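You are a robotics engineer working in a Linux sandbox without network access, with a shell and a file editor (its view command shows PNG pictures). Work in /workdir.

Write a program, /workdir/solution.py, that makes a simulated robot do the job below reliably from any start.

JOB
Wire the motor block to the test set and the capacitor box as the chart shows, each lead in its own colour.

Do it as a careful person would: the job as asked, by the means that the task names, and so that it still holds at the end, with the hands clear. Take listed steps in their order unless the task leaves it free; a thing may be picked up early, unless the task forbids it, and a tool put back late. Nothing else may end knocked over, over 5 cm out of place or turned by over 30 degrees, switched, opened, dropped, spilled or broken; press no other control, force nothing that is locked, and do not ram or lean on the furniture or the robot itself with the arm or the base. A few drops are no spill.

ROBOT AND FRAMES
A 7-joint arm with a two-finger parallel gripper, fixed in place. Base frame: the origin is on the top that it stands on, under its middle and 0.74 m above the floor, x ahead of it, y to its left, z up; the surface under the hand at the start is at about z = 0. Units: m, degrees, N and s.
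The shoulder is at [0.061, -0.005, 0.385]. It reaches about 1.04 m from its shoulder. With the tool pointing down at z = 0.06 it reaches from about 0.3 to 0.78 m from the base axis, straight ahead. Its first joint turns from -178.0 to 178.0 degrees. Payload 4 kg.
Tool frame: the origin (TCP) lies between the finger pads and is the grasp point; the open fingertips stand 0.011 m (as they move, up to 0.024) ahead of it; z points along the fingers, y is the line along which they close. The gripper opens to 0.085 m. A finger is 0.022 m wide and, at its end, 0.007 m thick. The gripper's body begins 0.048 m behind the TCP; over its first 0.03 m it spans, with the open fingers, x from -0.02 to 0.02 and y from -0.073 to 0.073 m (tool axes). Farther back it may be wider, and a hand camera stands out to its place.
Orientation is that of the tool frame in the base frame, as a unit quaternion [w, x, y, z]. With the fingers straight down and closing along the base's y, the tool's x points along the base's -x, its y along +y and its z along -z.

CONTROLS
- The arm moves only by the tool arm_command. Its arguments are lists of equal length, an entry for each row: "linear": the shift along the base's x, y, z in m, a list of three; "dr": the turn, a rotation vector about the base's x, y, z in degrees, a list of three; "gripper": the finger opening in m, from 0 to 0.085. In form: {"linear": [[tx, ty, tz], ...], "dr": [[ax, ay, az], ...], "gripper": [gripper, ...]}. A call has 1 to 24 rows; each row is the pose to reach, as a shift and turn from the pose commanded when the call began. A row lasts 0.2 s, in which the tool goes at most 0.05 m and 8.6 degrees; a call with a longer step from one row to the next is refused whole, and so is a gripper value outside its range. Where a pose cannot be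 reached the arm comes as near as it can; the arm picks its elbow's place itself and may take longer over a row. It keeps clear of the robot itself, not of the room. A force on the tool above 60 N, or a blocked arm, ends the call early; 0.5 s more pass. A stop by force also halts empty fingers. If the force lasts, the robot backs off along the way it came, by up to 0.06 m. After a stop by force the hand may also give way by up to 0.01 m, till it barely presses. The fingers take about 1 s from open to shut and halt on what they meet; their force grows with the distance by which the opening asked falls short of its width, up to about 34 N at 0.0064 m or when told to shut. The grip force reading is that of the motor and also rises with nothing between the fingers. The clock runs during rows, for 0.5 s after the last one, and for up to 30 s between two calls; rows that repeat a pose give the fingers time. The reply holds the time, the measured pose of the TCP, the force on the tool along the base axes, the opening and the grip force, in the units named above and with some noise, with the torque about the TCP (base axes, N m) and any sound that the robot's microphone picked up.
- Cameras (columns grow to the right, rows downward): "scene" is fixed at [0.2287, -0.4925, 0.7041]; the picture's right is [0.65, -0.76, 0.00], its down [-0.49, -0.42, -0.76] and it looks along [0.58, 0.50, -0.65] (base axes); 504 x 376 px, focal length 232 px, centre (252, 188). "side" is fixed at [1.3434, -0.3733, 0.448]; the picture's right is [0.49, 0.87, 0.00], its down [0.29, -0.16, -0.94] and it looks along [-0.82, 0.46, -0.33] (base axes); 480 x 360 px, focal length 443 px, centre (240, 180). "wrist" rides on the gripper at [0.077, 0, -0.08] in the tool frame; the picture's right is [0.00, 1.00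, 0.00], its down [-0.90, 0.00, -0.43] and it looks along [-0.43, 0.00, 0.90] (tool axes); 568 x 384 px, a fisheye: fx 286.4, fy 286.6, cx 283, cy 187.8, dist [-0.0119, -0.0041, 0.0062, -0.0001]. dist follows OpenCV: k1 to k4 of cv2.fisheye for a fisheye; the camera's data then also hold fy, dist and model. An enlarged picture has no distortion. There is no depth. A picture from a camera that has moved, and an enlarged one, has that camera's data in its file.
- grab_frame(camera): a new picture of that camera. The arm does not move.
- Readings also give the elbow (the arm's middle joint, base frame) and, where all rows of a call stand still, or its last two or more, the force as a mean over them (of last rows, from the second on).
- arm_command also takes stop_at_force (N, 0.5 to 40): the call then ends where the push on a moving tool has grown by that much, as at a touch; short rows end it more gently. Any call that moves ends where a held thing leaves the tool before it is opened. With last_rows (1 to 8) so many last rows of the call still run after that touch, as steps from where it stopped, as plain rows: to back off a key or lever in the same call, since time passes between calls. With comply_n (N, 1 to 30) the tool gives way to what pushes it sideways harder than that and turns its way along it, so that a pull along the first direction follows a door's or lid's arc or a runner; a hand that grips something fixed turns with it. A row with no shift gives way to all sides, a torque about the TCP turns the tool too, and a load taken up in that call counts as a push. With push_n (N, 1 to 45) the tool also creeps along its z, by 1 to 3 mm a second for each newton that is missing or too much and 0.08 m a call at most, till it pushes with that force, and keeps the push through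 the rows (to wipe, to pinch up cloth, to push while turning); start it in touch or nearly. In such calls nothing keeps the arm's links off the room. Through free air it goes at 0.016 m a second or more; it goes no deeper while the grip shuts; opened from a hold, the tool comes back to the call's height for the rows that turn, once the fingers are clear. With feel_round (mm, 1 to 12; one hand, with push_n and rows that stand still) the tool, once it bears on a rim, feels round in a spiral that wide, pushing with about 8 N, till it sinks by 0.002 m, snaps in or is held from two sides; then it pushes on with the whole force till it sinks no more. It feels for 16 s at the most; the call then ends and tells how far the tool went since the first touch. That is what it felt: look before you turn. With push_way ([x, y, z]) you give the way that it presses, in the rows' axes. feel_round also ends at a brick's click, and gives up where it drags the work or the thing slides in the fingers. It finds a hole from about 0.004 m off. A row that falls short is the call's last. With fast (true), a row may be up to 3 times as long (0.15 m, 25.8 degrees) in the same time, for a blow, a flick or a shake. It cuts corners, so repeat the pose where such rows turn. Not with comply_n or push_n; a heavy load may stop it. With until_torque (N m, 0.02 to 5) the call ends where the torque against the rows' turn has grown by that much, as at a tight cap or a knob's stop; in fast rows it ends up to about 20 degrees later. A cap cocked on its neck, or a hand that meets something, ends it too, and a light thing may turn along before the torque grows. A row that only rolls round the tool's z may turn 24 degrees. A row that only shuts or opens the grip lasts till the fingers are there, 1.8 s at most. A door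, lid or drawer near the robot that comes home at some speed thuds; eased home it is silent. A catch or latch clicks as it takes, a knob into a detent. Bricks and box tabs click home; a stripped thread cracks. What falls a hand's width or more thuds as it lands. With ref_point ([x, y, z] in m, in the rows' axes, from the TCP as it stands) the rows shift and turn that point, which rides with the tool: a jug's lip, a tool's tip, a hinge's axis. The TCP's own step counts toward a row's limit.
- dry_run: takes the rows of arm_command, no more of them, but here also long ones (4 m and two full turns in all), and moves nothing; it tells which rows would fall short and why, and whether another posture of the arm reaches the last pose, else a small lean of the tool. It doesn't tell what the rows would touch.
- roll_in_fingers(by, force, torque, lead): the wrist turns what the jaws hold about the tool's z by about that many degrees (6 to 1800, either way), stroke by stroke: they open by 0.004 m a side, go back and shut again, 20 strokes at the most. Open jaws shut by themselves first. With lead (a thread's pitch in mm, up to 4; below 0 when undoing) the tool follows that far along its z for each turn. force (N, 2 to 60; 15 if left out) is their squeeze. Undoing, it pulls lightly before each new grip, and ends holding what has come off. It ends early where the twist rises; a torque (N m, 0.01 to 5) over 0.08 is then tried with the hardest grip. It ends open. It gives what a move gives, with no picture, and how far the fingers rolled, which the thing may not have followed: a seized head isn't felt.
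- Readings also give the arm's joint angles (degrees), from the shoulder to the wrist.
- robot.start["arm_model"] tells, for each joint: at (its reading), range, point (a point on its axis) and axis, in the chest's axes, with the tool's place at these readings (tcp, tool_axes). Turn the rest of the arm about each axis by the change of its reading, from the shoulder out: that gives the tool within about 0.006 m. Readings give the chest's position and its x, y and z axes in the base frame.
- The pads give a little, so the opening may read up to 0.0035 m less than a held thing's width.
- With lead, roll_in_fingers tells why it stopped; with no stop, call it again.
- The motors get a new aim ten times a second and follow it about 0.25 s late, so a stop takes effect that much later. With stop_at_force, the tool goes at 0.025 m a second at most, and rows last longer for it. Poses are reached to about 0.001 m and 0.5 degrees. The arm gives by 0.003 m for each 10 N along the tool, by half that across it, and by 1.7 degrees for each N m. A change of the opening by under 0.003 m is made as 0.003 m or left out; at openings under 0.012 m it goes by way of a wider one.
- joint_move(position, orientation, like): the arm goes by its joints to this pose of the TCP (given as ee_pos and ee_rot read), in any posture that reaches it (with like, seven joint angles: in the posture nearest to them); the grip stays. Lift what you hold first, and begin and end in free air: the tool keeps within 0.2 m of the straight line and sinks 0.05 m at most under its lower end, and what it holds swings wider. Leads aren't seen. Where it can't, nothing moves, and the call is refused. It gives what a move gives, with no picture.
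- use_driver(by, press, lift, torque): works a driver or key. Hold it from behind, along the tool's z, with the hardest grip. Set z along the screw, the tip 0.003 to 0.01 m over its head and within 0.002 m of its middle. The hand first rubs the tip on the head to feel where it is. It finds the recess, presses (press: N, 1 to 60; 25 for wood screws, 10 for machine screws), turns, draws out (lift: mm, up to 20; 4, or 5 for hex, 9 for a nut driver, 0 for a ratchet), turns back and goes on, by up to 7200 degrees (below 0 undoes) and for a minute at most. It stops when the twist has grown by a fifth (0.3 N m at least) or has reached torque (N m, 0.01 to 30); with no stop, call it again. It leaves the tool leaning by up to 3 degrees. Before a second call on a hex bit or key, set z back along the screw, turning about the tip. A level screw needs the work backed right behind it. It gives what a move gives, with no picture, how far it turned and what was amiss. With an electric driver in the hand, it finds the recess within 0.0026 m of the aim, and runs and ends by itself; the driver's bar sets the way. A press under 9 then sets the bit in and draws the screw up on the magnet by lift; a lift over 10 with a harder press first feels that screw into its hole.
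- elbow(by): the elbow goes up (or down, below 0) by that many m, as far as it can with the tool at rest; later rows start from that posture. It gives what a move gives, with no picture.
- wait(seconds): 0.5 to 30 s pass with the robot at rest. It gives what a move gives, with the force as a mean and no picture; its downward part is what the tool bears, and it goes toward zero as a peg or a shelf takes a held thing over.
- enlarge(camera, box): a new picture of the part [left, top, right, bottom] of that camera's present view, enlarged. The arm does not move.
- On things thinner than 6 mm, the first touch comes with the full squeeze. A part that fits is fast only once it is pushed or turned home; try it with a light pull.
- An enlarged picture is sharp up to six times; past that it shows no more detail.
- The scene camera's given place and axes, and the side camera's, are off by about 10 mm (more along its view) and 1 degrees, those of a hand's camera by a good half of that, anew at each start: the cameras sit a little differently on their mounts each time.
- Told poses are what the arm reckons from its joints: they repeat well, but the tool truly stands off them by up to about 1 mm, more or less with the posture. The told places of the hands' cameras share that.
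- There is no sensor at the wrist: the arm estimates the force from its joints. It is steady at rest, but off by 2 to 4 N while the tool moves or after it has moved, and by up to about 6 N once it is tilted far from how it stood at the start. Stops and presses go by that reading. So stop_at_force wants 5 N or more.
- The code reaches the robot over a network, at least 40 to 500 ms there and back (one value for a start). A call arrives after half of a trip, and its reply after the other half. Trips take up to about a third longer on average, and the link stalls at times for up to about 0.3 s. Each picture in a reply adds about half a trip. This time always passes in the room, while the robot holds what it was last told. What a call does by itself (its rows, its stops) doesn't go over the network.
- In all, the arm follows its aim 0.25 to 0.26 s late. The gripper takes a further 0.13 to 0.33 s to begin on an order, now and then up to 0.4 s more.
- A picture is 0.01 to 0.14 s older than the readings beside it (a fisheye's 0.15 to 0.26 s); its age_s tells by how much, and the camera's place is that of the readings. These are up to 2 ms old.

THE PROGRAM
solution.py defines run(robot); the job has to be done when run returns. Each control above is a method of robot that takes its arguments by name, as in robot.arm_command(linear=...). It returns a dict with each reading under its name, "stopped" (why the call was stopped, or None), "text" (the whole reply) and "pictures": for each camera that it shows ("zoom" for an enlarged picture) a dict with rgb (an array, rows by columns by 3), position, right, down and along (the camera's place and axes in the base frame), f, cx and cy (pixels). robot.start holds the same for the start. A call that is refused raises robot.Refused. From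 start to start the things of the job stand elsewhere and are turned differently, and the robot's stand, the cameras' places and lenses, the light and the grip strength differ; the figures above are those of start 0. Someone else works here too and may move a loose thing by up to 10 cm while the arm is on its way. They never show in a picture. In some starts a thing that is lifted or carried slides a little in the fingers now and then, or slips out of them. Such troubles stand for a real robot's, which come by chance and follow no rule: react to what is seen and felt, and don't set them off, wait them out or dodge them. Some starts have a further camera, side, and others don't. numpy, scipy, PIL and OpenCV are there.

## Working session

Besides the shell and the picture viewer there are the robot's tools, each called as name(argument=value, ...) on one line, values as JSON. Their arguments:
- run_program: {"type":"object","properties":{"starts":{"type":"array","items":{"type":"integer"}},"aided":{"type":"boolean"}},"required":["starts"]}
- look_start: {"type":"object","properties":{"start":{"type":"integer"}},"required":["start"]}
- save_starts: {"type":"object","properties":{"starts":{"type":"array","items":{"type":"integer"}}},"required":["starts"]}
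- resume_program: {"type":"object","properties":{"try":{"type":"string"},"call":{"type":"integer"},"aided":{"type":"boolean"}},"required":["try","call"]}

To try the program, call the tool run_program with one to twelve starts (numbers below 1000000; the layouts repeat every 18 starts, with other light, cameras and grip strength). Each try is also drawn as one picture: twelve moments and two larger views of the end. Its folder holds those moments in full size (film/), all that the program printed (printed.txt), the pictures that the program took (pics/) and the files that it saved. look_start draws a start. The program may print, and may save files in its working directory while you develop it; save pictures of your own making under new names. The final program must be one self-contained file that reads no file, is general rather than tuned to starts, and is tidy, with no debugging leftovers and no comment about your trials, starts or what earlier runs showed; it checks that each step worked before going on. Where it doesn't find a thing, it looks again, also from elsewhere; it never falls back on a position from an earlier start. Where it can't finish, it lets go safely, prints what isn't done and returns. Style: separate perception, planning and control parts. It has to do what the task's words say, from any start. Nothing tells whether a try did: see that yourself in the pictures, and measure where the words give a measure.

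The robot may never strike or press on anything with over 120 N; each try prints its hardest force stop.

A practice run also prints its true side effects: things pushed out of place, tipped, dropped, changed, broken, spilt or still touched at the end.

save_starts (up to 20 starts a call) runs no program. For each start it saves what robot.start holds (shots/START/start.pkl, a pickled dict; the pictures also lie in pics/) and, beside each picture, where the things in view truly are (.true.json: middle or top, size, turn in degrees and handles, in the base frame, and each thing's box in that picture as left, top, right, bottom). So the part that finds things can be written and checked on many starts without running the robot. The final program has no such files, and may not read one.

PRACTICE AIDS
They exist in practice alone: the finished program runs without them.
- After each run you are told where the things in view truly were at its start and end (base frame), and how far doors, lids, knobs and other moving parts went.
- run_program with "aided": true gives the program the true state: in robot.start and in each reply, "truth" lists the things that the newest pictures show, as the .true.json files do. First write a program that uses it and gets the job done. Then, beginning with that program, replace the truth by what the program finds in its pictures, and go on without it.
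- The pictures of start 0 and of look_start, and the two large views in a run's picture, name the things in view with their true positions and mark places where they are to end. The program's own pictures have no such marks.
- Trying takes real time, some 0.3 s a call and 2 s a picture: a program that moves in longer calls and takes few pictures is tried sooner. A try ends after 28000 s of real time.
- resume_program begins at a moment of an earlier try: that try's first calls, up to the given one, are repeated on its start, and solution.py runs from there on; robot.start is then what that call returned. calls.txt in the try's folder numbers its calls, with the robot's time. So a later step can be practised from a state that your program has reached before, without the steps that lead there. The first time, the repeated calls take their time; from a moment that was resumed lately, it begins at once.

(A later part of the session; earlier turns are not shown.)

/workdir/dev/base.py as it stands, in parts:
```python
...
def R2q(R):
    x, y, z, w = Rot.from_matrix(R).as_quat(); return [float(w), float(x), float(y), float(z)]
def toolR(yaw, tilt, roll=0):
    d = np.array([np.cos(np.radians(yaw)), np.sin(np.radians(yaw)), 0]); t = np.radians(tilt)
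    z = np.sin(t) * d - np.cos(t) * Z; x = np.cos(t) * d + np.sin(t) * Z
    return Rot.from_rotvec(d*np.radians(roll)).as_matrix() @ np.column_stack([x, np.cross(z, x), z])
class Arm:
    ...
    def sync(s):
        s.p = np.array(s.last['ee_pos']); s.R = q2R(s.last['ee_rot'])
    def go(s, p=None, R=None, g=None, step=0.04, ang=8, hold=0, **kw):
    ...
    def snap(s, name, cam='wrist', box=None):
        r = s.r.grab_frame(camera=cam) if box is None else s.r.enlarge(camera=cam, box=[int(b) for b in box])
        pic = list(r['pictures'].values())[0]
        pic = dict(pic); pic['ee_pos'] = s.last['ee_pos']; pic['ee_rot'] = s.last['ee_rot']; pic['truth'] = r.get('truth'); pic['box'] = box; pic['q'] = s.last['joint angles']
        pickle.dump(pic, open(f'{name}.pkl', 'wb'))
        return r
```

```bash
cd /workdir; ls -R runs/002_start0 | head -80; cut -c1-600 runs/002_start0/printed.txt | grep -v chest | head -120; cat runs/002_start0/calls.txt | cut -c1-200
```

```text
runs/002_start0:
calls.txt
chart_scene.pkl
chart_side.pkl
f0.pkl
f1.pkl
f2.pkl
film
film.png
fz0.pkl
fz1.pkl
fz2.pkl
fzall.pkl
p0.pkl
pics
printed.txt
pz0.pkl
solution.py
w0.pkl

runs/002_start0/film:
00_0s.png
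01_0s.png
02_6s.png
03_6s.png
04_6s.png
05_11s.png
06_11s.png
07_18s.png
08_18s.png
09_18s.png
10_19s.png
11_19s.png

runs/002_start0/pics:
000_scene.json
000_scene.png
000_side.json
000_side.png
000_wrist.json
000_wrist.png
001_zoom.json
001_zoom.png
002_zoom.json
002_zoom.png
006_wrist.json
006_wrist.png
008_wrist.json
008_wrist.png
009_zoom.json
009_zoom.png
011_wrist.json
011_wrist.png
012_zoom.json
012_zoom.png
015_wrist.json
015_wrist.png
016_zoom.json
016_zoom.png
017_zoom.json
017_zoom.png
021_wrist.json
021_wrist.png
022_zoom.json
022_zoom.png
1.50 times; it has an f, cx and cy of its own {'position': array([ 1.3434, -0.3733,  0.448 ]), 'right': array([0.4867, 0.8735, 0.    ]), 'down': array([ 0.2896, -0.1614, -0.9434]), 'along': array([-0.8241,  0.4592, -0.3315]), 'f': 664.2, 'cx': 120.0, 'cy': 135.0, 'age_s': 0.037} (360, 480, 3) ['stopped', 'text', '1.50 times; it has an f, cx and cy of its own', 'truth', 'pictures']
(376, 504, 3)
t: 2.5
ee_pos: [0.4499, -0.0001, 0.3499]
ee_rot: [0.0, 0.001, 1.0, 0.001]
ft_force: [0.6, -0.2, 0.1]
ft_torque: [0.06, 0.12, -0.06]
finger_gap: 0.0851
finger_force: 0.1
joint angles: [-16.6, 15.9, -20.9, 99.9, 6.1, 65.3, 173.8]
elbow: [0.167, -0.0379, 0.7899]
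joints allow a turn about the tool's z of: [360.0, 0.0]
t: 5.9
ee_pos: [0.4492, -0.0199, 0.1998]
ee_rot: [-0.353, 0.612, 0.613, 0.354]
ft_force: [-0.7, -1.4, -0.7]
ft_torque: [0.33, 0.02, -0.1]
finger_gap: 0.0851
finger_force: 0.0
joint angles: [-42.7, 54.4, -9.5, 98.7, -40.1, 73.5, 153.1]
elbow: [0.307, -0.236, 0.63]
joints allow a turn about the tool's z of: [350.0, -120.0]
t: 8.2
ee_pos: [0.2993, 0.0803, 0.07]
ee_rot: [-0.406, 0.578, 0.58, 0.406]
ft_force: [-1.5, -1.8, -1.2]
mean force: [-1.93, -0.92, -1.74]
ft_torque: [0.31, -0.03, -0.23]
finger_gap: 0.0851
finger_force: 0.0
joint angles: [-63.8, 83.5, -26.3, 118.8, -24.6, 39.2, 163.8]
elbow: [0.2389, -0.3769, 0.435]
joints allow a turn about the tool's z of: [360.0, -100.0]
{'position': array([0.3   , 0.0304, 0.1699]), 'right': array([1.    , 0.0023, 0.0018]), 'down': array([ 0.0029, -0.7138, -0.7003]), 'along': array([-3.000e-04,  7.003e-01, -7.138e-01]), 'f': 605.3, 'cx': 283.8, 'cy': 252.9, 'age_s': 0.239} (568, 568, 3)
t: 10.6
ee_pos: [0.5001, 0.0804, 0.0701]
ee_rot: [-0.406, 0.578, 0.58, 0.406]
ft_force: [-1.2, -0.9, -0.9]
mean force: [-0.75, -0.91, -0.64]
ft_torque: [0.24, -0.1, -0.12]
finger_gap: 0.0851
finger_force: 0.1
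joint angles: [-48.1, 85.6, -36.9, 87.6, -23.7, 54.9, 141.0]
elbow: [0.335, -0.316, 0.4211]
joints allow a turn about the tool's z of: [350.0, -90.0]
{'position': array([0.5006, 0.0305, 0.1699]), 'right': array([1.    , 0.0026, 0.0015]), 'down': array([ 0.003 , -0.7135, -0.7006]), 'along': array([-0.0008,  0.7006, -0.7136]), 'f': 605.3, 'cx': 283.8, 'cy': 252.9, 'age_s': 0.218} (568, 568, 3)
t: 13.0
ee_pos: [0.6799, 0.0803, 0.0696]
ee_rot: [-0.406, 0.578, 0.58, 0.406]
ft_force: [-1.6, -0.8, -1.8]
mean force: [-1.38, -1.79, -1.1]
ft_torque: [0.33, -0.07, -0.31]
finger_gap: 0.0851
finger_force: 0.1
joint angles: [-29.8, 94.9, -38.2, 40.8, -24.4, 78.9, 123.7]
elbow: [0.421, -0.2141, 0.353]
joints allow a turn about the tool's z of: [310.0, -60.0]
{'position': array([0.6805, 0.0301, 0.1699]), 'right': array([1.    , 0.0027, 0.0014]), 'down': array([ 0.003 , -0.7137, -0.7004]), 'along': array([-0.0009,  0.7004, -0.7137]), 'f': 605.3, 'cx': 283.8, 'cy': 252.9, 'age_s': 0.237} (568, 568, 3)
{'position': array([0.6805, 0.0301, 0.1699]), 'right': array([1.    , 0.0027, 0.0015]), 'down': array([ 0.003 , -0.7138, -0.7004]), 'along': array([-0.0009,  0.7004, -0.7138]), 'f': 132.4, 'cx': 283.8, 'cy': 283.8, 'age_s': 0.231} (568, 568, 3)
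t: 14.9
ee_pos: [0.6797, -0.0295, 0.1208]
ee_rot: [-0.27, 0.652, 0.655, 0.271]
ft_force: [-0.1, -0.9, 0.0]
ft_torque: [0.2, 0.08, -0.18]
finger_gap: 0.0851
finger_force: 0.2
joint angles: [-31.5, 76.2, -28.5, 48.6, -14.6, 74.8, 116.1]
elbow: [0.4039, -0.218, 0.4881]
joints allow a turn about the tool's z of: [310.0, -80.0]
t: 18.3
ee_pos: [0.7899, -0.0698, 0.0597]
ee_rot: [0.0, 0.924, 0.003, 0.382]
ft_force: [0.8, 0.1, -1.3]
mean force: [0.38, -0.11, -0.91]
ft_torque: [0.02, -0.09, -0.02]
finger_gap: 0.0409
finger_force: 0.1
joint angles: [-37.0, 81.5, -54.6, 88.3, -42.5, -35.4, 91.3]
elbow: [0.387, -0.2568, 0.4521]
joints allow a turn about the tool's z of: [320.0, -310.0]
[{'name': 'red test lead', 'centre': [0.538, -0.076, 0.003], 'corners': [[0.308, -0.081, 0.007], [0.768, -0.071, 0.007], [0.768, -0.071, 0.007], [0.308, -0.081, 0.007]], 'top_z': 0.007}, {'name': 'red test plug', 'centre': [0.282, -0.081, 0.007], 'size': [0.013, 0.013, 0.056], 'yaw': -173.0, 'tilt': 90, 'foot_top_z': [0.0, 0.013]}, {'name': 'red test plug', 'centre': [0.794, -0.07, 0.007], 'size': [0.013, 0.013, 0.056], 'yaw': 167.0, 'tilt': 90, 'foot_top_z': [0.0, 0.013]}, {'name': 'blue test lead', 'centre': [0.395, 0.1, 0.005], 'corners': [[0.61, 0.107, 0.011], [0.61, 0.107, 0.011], [0.172,
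1 0.1 s enlarge
2 0.2 s enlarge
3 2.5 s arm_command
4 5.9 s arm_command
5 6.0 s grab_frame
6 8.2 s arm_command
7 8.4 s grab_frame
8 8.5 s enlarge
9 10.6 s arm_command
10 10.7 s grab_frame
11 10.9 s enlarge
12 13.0 s arm_command
13 13.1 s grab_frame
14 13.3 s enlarge
15 13.5 s enlarge
16 14.9 s arm_command
17 18.3 s arm_command
18 18.5 s grab_frame
19 18.6 s enlarge
```

View /workdir/runs/002_start0/film.png

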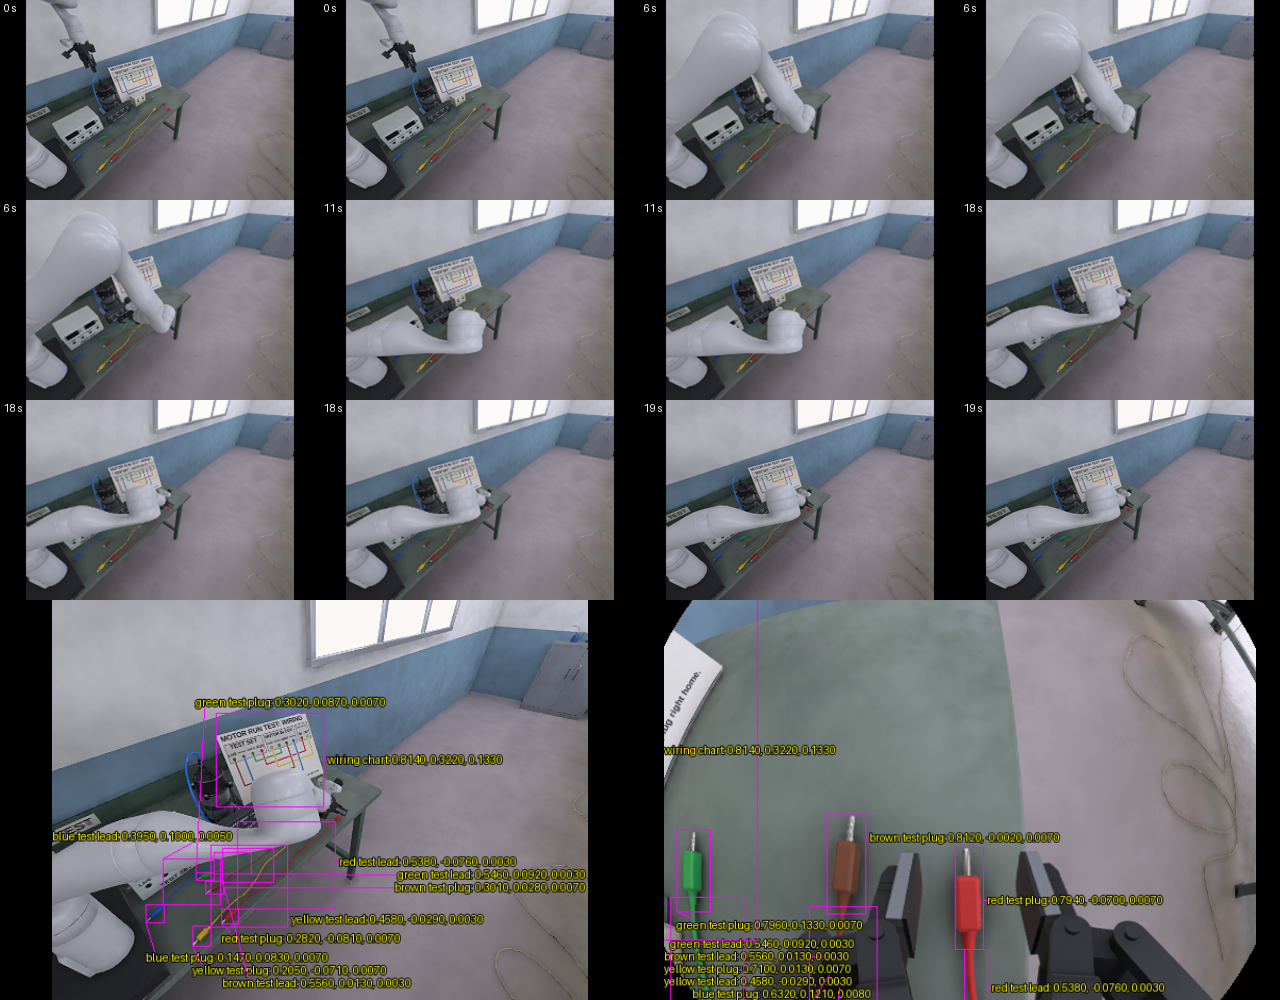

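```bash
cd /workdir; cat > dev/mont.py <<'EOF'
import sys, pickle, numpy as np, cv2, os
def load(f):
    if f.endswith('.pkl'): return pickle.load(open(f,'rb'))['rgb'][:,:,::-1].copy()
    return cv2.imread(f)
def mont(ims, out, cols=3, w=568, h=None, names=None):
    h = h or max(int(im.shape[0]*w/im.shape[1]) for im in ims)
    T=[]
    for i,im in enumerate(ims):
        s=min(w/im.shape[1],h/im.shape[0]); r=cv2.resize(im,(int(im.shape[1]*s),int(im.shape[0]*s)),interpolation=cv2.INTER_AREA if s<1 else cv2.INTER_CUBIC)
        t=np.zeros((h,w,3),np.uint8); t[:r.shape[0],:r.shape[1]]=r
        if names: cv2.putText(t,names[i],(3,14),0,0.5,(0,0,0),3); cv2.putText(t,names[i],(3,14),0,0.5,(0,255,255),1)
        T.append(t)
    while len(T)%cols: T.append(np.zeros((h,w,3),np.uint8))
    cv2.imwrite(out,np.vstack([np.hstack(T[i:i+cols]) for i in range(0,len(T),cols)]))
if __name__=='__main__':
    cols,w=int(sys.argv[1]),int(sys.argv[2]); fs=sys.argv[3:]
    mont([load(f) for f in fs],'/workdir/tmp/m.png',cols,w,names=[os.path.basename(f) for f in fs])
EOF
cd runs/002_start0; python3 ../../dev/mont.py 3 568 w0.pkl chart_scene.pkl pz0.pkl fz0.pkl fz1.pkl fz2.pkl
```

```text
(no output)
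```

View /workdir/tmp/m.png

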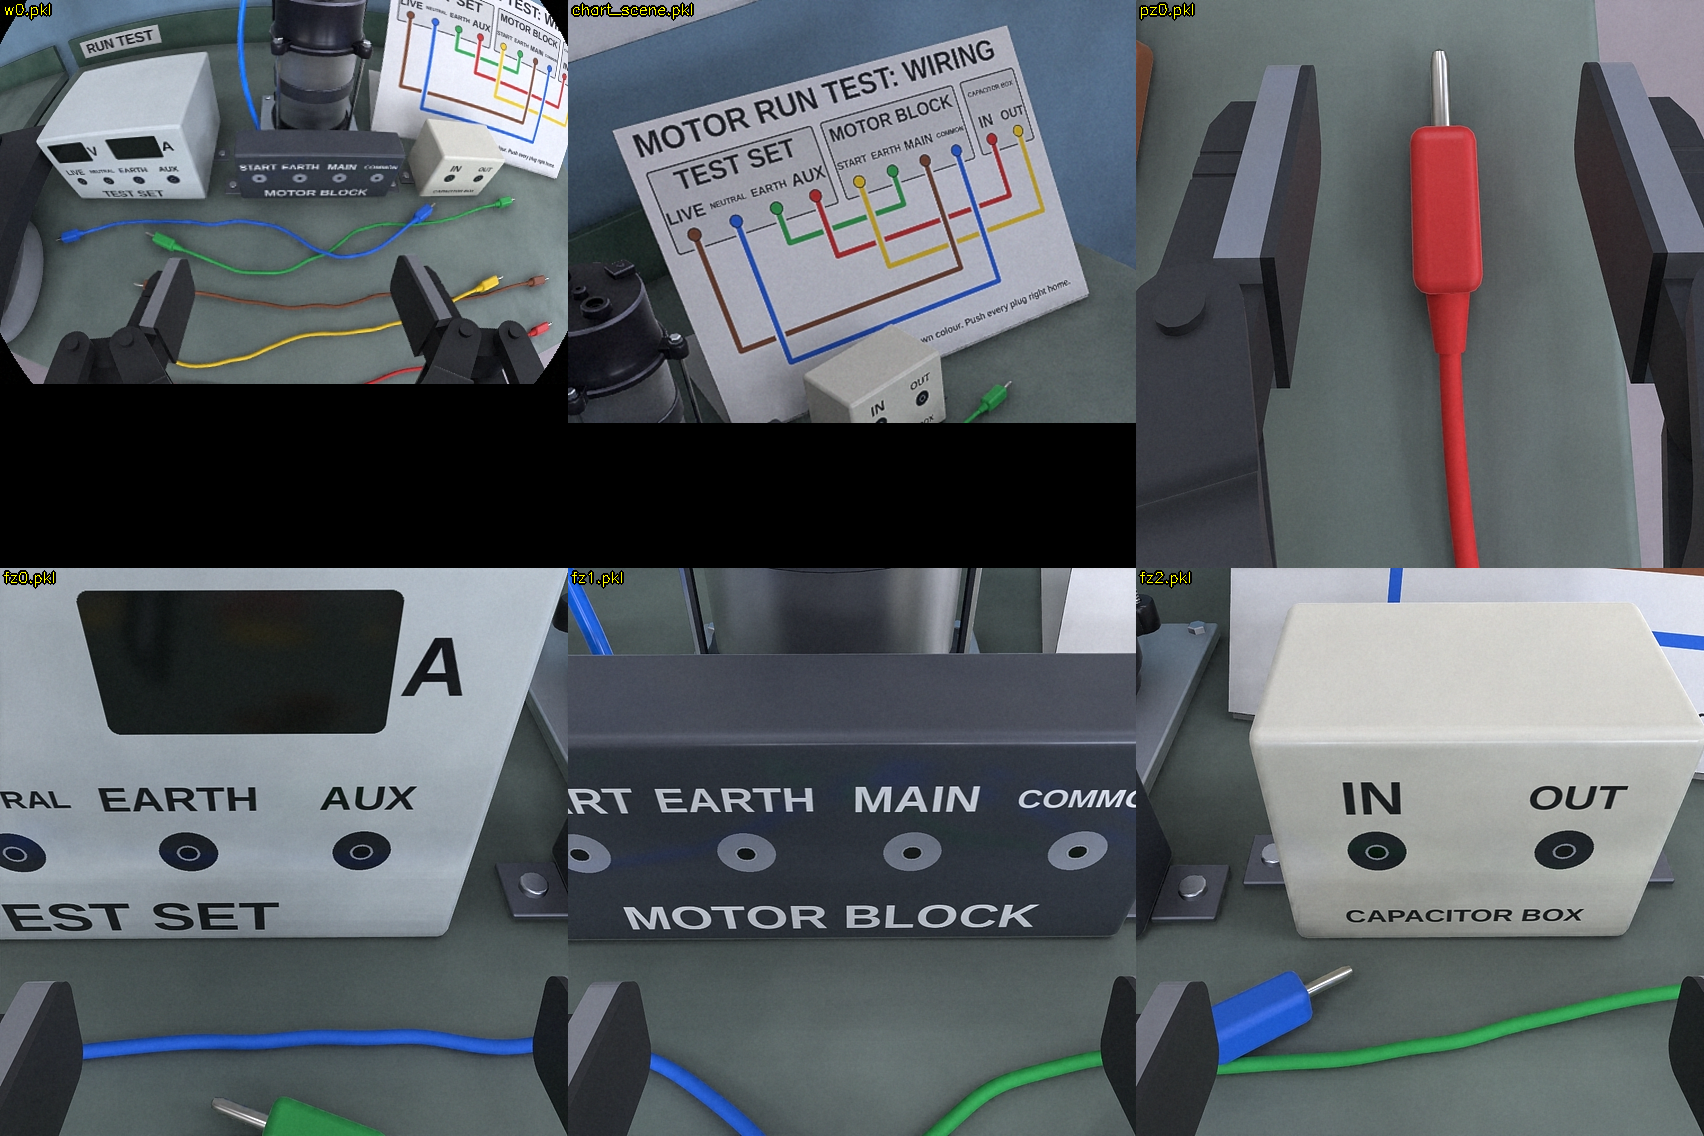

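```bash
cd /workdir; cat > dev/e2.py <<'EOF'
def run(robot):
    a = Arm(robot)
    s = np.sign(robot.start['pictures']['scene']['along'][1])
    a.go(a.p + [0, 0, max(0, 0.42 - a.p[2])])
    like = np.array([-50, 50, -10, 85, -20, 75, 140]) * [s, 1, s, 1, s, 1, s]
    a.last = robot.joint_move(position=[0.45, -s * 0.15, 0.42], orientation=R2q(toolR(90 * s, 25)), like=like.tolist()); a.sync()
    print(a.last['text'])
    a.go([0.45, -s * 0.12, 0.24], toolR(90 * s, 60), hold=2); print(a.last['joint angles'])
    a.snap('A')
    for i, x in enumerate([60, 184, 308]): a.snap(f'A{i}', box=[x, 90, x + 200, 290])
    a.go([0.45, -s * 0.12, 0.24], toolR(90 * s, 85), hold=2); print(a.last['joint angles'])
    a.snap('C')
    for i, x in enumerate([0.3, 0.5, 0.7]):
        a.go([x, 0.02 - s * 0.06 + (0.07 if s < 0 else 0), 0.3], toolR(90 * s, 12), hold=2); print(a.last['joint angles'])
        a.snap(f'T{i}')
        a.snap(f'Tz{i}', box=[150, 5, 416, 271])
    a.go([0.5, 0.05 - s * 0.08, 0.2], toolR(90 * s, 45), hold=2)
    for g in [0.085, 0.05, 0.02]:
        a.go(g=g, hold=3); print(a.last['finger_gap'])
        w = 45 + 1350 * g
        a.snap(f'G{int(g*1000)}', box=[283 - w, 225, 283 + w, 345])
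EOF
cat dev/base.py dev/e2.py > solution.py
```

```text
(no output)
```

run_program(starts=[0,3,8,13], aided=true)

```text
start 0: the program ran to its end; ended at 26 s after 25 calls; force stops 0; side effects: none; picture: runs/003_start0/film.png
truly, at the start (base frame, m): red test lead middle [0.538, -0.076, 0.003]; red test plug middle [0.282, -0.081, 0.007], turned -173.0 degrees; red test plug middle [0.794, -0.07, 0.007], turned 167.0 degrees; blue test lead middle [0.395, 0.1, 0.005]; blue test plug middle [0.147, 0.083, 0.007], turned -71.0 degrees; blue test plug middle [0.632, 0.121, 0.008], turned 96.0 degrees; yellow test lead middle [0.458, -0.029, 0.003]; yellow test plug middle [0.205, -0.071, 0.007], turned -113.0 degrees; yellow test plug middle [0.71, 0.013, 0.007], turned 9.0 degrees; brown test lead middle [0.556, 0.013, 0.003]; brown test plug middle [0.301, 0.028, 0.007], turned -164.0 degrees; brown test plug middle [0.812, -0.002, 0.007], turned 126.0 degrees; green test lead middle [0.546, 0.092, 0.003]; green test plug middle [0.302, 0.087, 0.007], turned 96.0 degrees; green test plug middle [0.796, 0.133, 0.007], turned 166.0 degrees
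truly, at the end (base frame, m): red test lead middle [0.538, -0.076, 0.003]; red test plug middle [0.282, -0.081, 0.007], turned -173.0 degrees; red test plug middle [0.794, -0.07, 0.007], turned 167.0 degrees; blue test lead middle [0.395, 0.1, 0.005]; blue test plug middle [0.147, 0.083, 0.007], turned -71.0 degrees; blue test plug middle [0.632, 0.121, 0.008], turned 96.0 degrees; yellow test lead middle [0.458, -0.029, 0.003]; yellow test plug middle [0.205, -0.071, 0.007], turned -113.0 degrees; yellow test plug middle [0.71, 0.013, 0.007], turned 9.0 degrees; brown test lead middle [0.556, 0.013, 0.003]; brown test plug middle [0.301, 0.028, 0.007], turned -164.0 degrees; brown test plug middle [0.812, -0.002, 0.007], turned 126.0 degrees; green test lead middle [0.546, 0.092, 0.003]; green test plug middle [0.302, 0.087, 0.007], turned 96.0 degrees; green test plug middle [0.796, 0.133, 0.007], turned 166.0 degrees
t: 4.3
ee_pos: [0.45, -0.15, 0.4205]
ee_rot: [-0.152, 0.691, 0.69, 0.153]
ft_force: [-1.1, -0.6, -0.4]
ft_torque: [0.09, -0.2, -0.11]
finger_gap: 0.0851
finger_force: 0.0
joint angles: [-47.1, 25.5, -17.8, 77.6, -13.9, 90.7, 121.4]
elbow: [0.178, -0.135, 0.765]
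chest position: [-0.0002, -0.0002, 0.3847]
chest axes: [[1.0, -0.0001, 0.0], [0.0001, 1.0, 0.0], [0.0, 0.0, 1.0]]
[-57.0, 57.0, -21.6, 83.6, -25.6, 84.5, 140.5]
[-60.6, 74.5, -25.6, 73.0, -30.9, 100.4, 141.7]
[-46.0, 3.9, -23.3, 126.6, -11.7, 55.0, 119.7]
[-29.1, 27.9, -23.1, 94.5, -1.6, 61.3, 99.0]
[-15.6, 54.3, -19.1, 43.2, 3.3, 84.9, 93.6]
0.0851
0.0504
0.0203

start 3: the program ran to its end; ended at 26 s after 25 calls; force stops 0; side effects: none; picture: runs/003_start3/film.png
truly, at the start (base frame, m): red test lead middle [0.313, 0.213, 0.003]; red test plug middle [0.569, 0.203, 0.007], turned 6.0 degrees; red test plug middle [0.057, 0.224, 0.007], turned -17.0 degrees; blue test lead middle [0.535, 0.162, 0.003]; blue test plug middle [0.791, 0.153, 0.007], turned 2.0 degrees; blue test plug middle [0.279, 0.171, 0.007], turned -9.0 degrees; yellow test lead middle [0.429, 0.074, 0.005]; yellow test plug middle [0.678, 0.027, 0.007], turned 91.0 degrees; yellow test plug middle [0.188, 0.149, 0.007], turned -75.0 degrees; brown test lead middle [0.61, 0.057, 0.003]; brown test plug middle [0.864, 0.079, 0.007], turned 16.0 degrees; brown test plug middle [0.355, 0.043, 0.007], turned -26.0 degrees; green test lead middle [0.455, 0.102, 0.003]; green test plug middle [0.711, 0.123, 0.007], turned 17.0 degrees; green test plug middle [0.2, 0.079, 0.007], turned -23.0 degrees; wiring chart middle [0.16, -0.278, 0.133], turned -174.0 degrees
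truly, at the end (base frame, m): red test lead middle [0.313, 0.213, 0.003]; red test plug middle [0.569, 0.203, 0.007], turned 6.0 degrees; red test plug middle [0.057, 0.224, 0.007], turned -17.0 degrees; blue test lead middle [0.535, 0.162, 0.003]; blue test plug middle [0.791, 0.153, 0.007], turned 2.0 degrees; blue test plug middle [0.279, 0.171, 0.007], turned -9.0 degrees; yellow test lead middle [0.429, 0.074, 0.005]; yellow test plug middle [0.678, 0.027, 0.007], turned 91.0 degrees; yellow test plug middle [0.188, 0.149, 0.007], turned -75.0 degrees; brown test lead middle [0.61, 0.057, 0.003]; brown test plug middle [0.864, 0.079, 0.007], turned 16.0 degrees; brown test plug middle [0.355, 0.043, 0.007], turned -26.0 degrees; green test lead middle [0.455, 0.102, 0.003]; green test plug middle [0.711, 0.123, 0.007], turned 17.0 degrees; green test plug middle [0.2, 0.079, 0.007], turned -23.0 degrees
t: 4.6
ee_pos: [0.4497, 0.1497, 0.4197]
ee_rot: [-0.155, -0.689, 0.691, -0.152]
ft_force: [-0.5, 1.0, 0.0]
ft_torque: [0.11, -0.13, -0.14]
finger_gap: 0.0851
finger_force: 0.0
joint angles: [53.1, 25.5, 27.8, 78.6, 10.6, 90.2, -117.7]
elbow: [0.1751, 0.1441, 0.763]
chest position: [0.0, -0.0001, 0.385]
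chest axes: [[1.0, 0.0001, 0.0], [-0.0001, 1.0, 0.0], [0.0, 0.0, 1.0]]
[61.6, 57.1, 30.2, 85.1, 20.9, 82.2, -135.2]
[64.9, 74.7, 33.8, 74.9, 26.4, 97.2, -136.6]
[65.3, 10.3, 27.4, 119.1, 5.7, 58.8, -131.2]
[43.8, 31.5, 28.2, 88.5, -3.1, 66.8, -107.3]
[24.7, 59.2, 25.6, 32.1, -10.0, 93.3, -100.8]
0.0851
0.0504
0.0203

start 8: the program ran to its end; ended at 42 s after 25 calls; force stops 0; side effects: none; picture: runs/003_start8/film.png
truly, at the start (base frame, m): red test lead middle [0.554, -0.042, 0.003]; red test plug middle [0.299, -0.053, 0.007], turned -169.0 degrees; red test plug middle [0.81, -0.031, 0.007], turned 168.0 degrees; blue test lead middle [0.414, -0.002, 0.003]; blue test plug middle [0.158, 0.004, 0.007], turned -175.0 degrees; blue test plug middle [0.67, -0.008, 0.007], turned 177.0 degrees; yellow test lead middle [0.62, 0.109, 0.003]; yellow test plug middle [0.367, 0.141, 0.007], turned -12.0 degrees; yellow test plug middle [0.876, 0.096, 0.007], turned -169.0 degrees; brown test lead middle [0.504, 0.029, 0.003]; brown test plug middle [0.249, 0.025, 0.007], turned -178.0 degrees; brown test plug middle [0.759, 0.05, 0.007], turned 170.0 degrees; green test lead middle [0.507, 0.129, 0.003]; green test plug middle [0.251, 0.126, 0.007], turned 149.0 degrees; green test plug middle [0.763, 0.126, 0.007], turned -145.0 degrees
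truly, at the end (base frame, m): red test lead middle [0.554, -0.042, 0.003]; red test plug middle [0.299, -0.053, 0.007], turned -169.0 degrees; red test plug middle [0.81, -0.031, 0.007], turned 168.0 degrees; blue test lead middle [0.414, -0.002, 0.003]; blue test plug middle [0.158, 0.004, 0.007], turned -175.0 degrees; blue test plug middle [0.67, -0.008, 0.007], turned 177.0 degrees; yellow test lead middle [0.62, 0.109, 0.003]; yellow test plug middle [0.367, 0.141, 0.007], turned -12.0 degrees; yellow test plug middle [0.876, 0.096, 0.007], turned -169.0 degrees; brown test lead middle [0.504, 0.029, 0.003]; brown test plug middle [0.249, 0.025, 0.007], turned -178.0 degrees; brown test plug middle [0.759, 0.05, 0.007], turned 170.0 degrees; green test lead middle [0.507, 0.129, 0.003]; green test plug middle [0.251, 0.126, 0.007], turned 149.0 degrees; green test plug middle [0.763, 0.126, 0.007], turned -145.0 degrees
t: 15.6
ee_pos: [0.4502, -0.1496, 0.4203]
ee_rot: [-0.154, 0.689, 0.691, 0.153]
ft_force: [-0.1, -0.2, -1.5]
ft_torque: [0.04, 0.13, 0.0]
finger_gap: 0.0851
finger_force: 0.1
joint angles: [-47.2, 25.8, -18.1, 77.4, -13.8, 90.9, 121.4]
elbow: [0.1789, -0.1371, 0.7652]
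chest position: [-0.0001, -0.0001, 0.3851]
chest axes: [[1.0, 0.0, 0.0], [0.0, 1.0, 0.0], [0.0, 0.0, 1.0]]
[-57.2, 57.0, -21.8, 83.6, -25.5, 84.4, 140.5]
[-60.2, 74.1, -24.4, 73.4, -31.7, 100.4, 142.3]
[-46.3, 3.8, -23.5, 126.7, -11.6, 54.9, 119.9]
[-29.3, 27.9, -23.2, 94.6, -1.4, 61.1, 99.0]
[-15.6, 54.4, -19.2, 43.1, 3.6, 84.9, 93.6]
0.0851
0.0504
0.0203

start 13: the program ran to its end; ended at 36 s after 25 calls; force stops 0; side effects: none; picture: runs/003_start13/film.png
truly, at the start (base frame, m): red test lead middle [0.382, 0.23, 0.003]; red test plug middle [0.638, 0.233, 0.007], turned 9.0 degrees; red test plug middle [0.126, 0.227, 0.007], turned -14.0 degrees; blue test lead middle [0.581, 0.179, 0.003]; blue test plug middle [0.836, 0.168, 0.007], turned 2.0 degrees; blue test plug middle [0.329, 0.202, 0.007], turned 26.0 degrees; yellow test lead middle [0.397, 0.141, 0.003]; yellow test plug middle [0.651, 0.14, 0.007], turned 20.0 degrees; yellow test plug middle [0.144, 0.169, 0.007], turned -2.0 degrees; brown test lead middle [0.513, 0.016, 0.004]; brown test plug middle [0.768, 0.01, 0.007], turned 72.0 degrees; brown test plug middle [0.26, 0.01, 0.007], turned -138.0 degrees; green test lead middle [0.415, 0.033, 0.004]; green test plug middle [0.67, 0.032, 0.007], turned -33.0 degrees; green test plug middle [0.162, 0.015, 0.007], turned -39.0 degrees
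truly, at the end (base frame, m): red test lead middle [0.382, 0.23, 0.003]; red test plug middle [0.638, 0.233, 0.007], turned 9.0 degrees; red test plug middle [0.126, 0.227, 0.007], turned -14.0 degrees; blue test lead middle [0.581, 0.179, 0.003]; blue test plug middle [0.836, 0.168, 0.007], turned 2.0 degrees; blue test plug middle [0.329, 0.202, 0.007], turned 26.0 degrees; yellow test lead middle [0.397, 0.141, 0.003]; yellow test plug middle [0.651, 0.14, 0.007], turned 20.0 degrees; yellow test plug middle [0.144, 0.169, 0.007], turned -2.0 degrees; brown test lead middle [0.513, 0.016, 0.004]; brown test plug middle [0.768, 0.01, 0.007], turned 72.0 degrees; brown test plug middle [0.26, 0.01, 0.007], turned -138.0 degrees; green test lead middle [0.415, 0.033, 0.004]; green test plug middle [0.67, 0.032, 0.007], turned -33.0 degrees; green test plug middle [0.162, 0.015, 0.007], turned -39.0 degrees
t: 15.2
ee_pos: [0.4499, 0.1504, 0.4203]
ee_rot: [0.153, 0.691, -0.69, 0.151]
ft_force: [-2.8, -0.6, -2.5]
ft_torque: [-0.35, -0.59, -0.01]
finger_gap: 0.0852
finger_force: 0.1
joint angles: [53.0, 25.4, 27.7, 78.7, 10.6, 90.1, -117.5]
elbow: [0.1751, 0.143, 0.7639]
chest position: [0.0, 0.0, 0.3845]
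chest axes: [[1.0, 0.0, 0.0], [0.0, 1.0, 0.0], [0.0, 0.0, 1.0]]
[61.6, 57.3, 30.3, 85.1, 20.9, 82.2, -135.5]
[64.7, 75.0, 33.7, 74.5, 26.3, 97.7, -136.5]
[65.1, 10.7, 27.4, 118.8, 5.5, 59.3, -131.0]
[43.7, 31.7, 28.2, 88.2, -3.0, 67.3, -107.5]
[24.7, 59.4, 25.6, 31.6, -9.8, 93.9, -100.9]
0.0852
0.0504
0.0204
```

```bash
cd /workdir; cd runs; python3 ../dev/mont.py 4 450 003_start3/{A,C,A0,A2,T0,Tz0,Tz2,G20}.pkl 003_start13/{A,T0,Tz2,G20}.pkl 003_start8/{A,T0,G85,G20}.pkl
```

```text
(no output)
```

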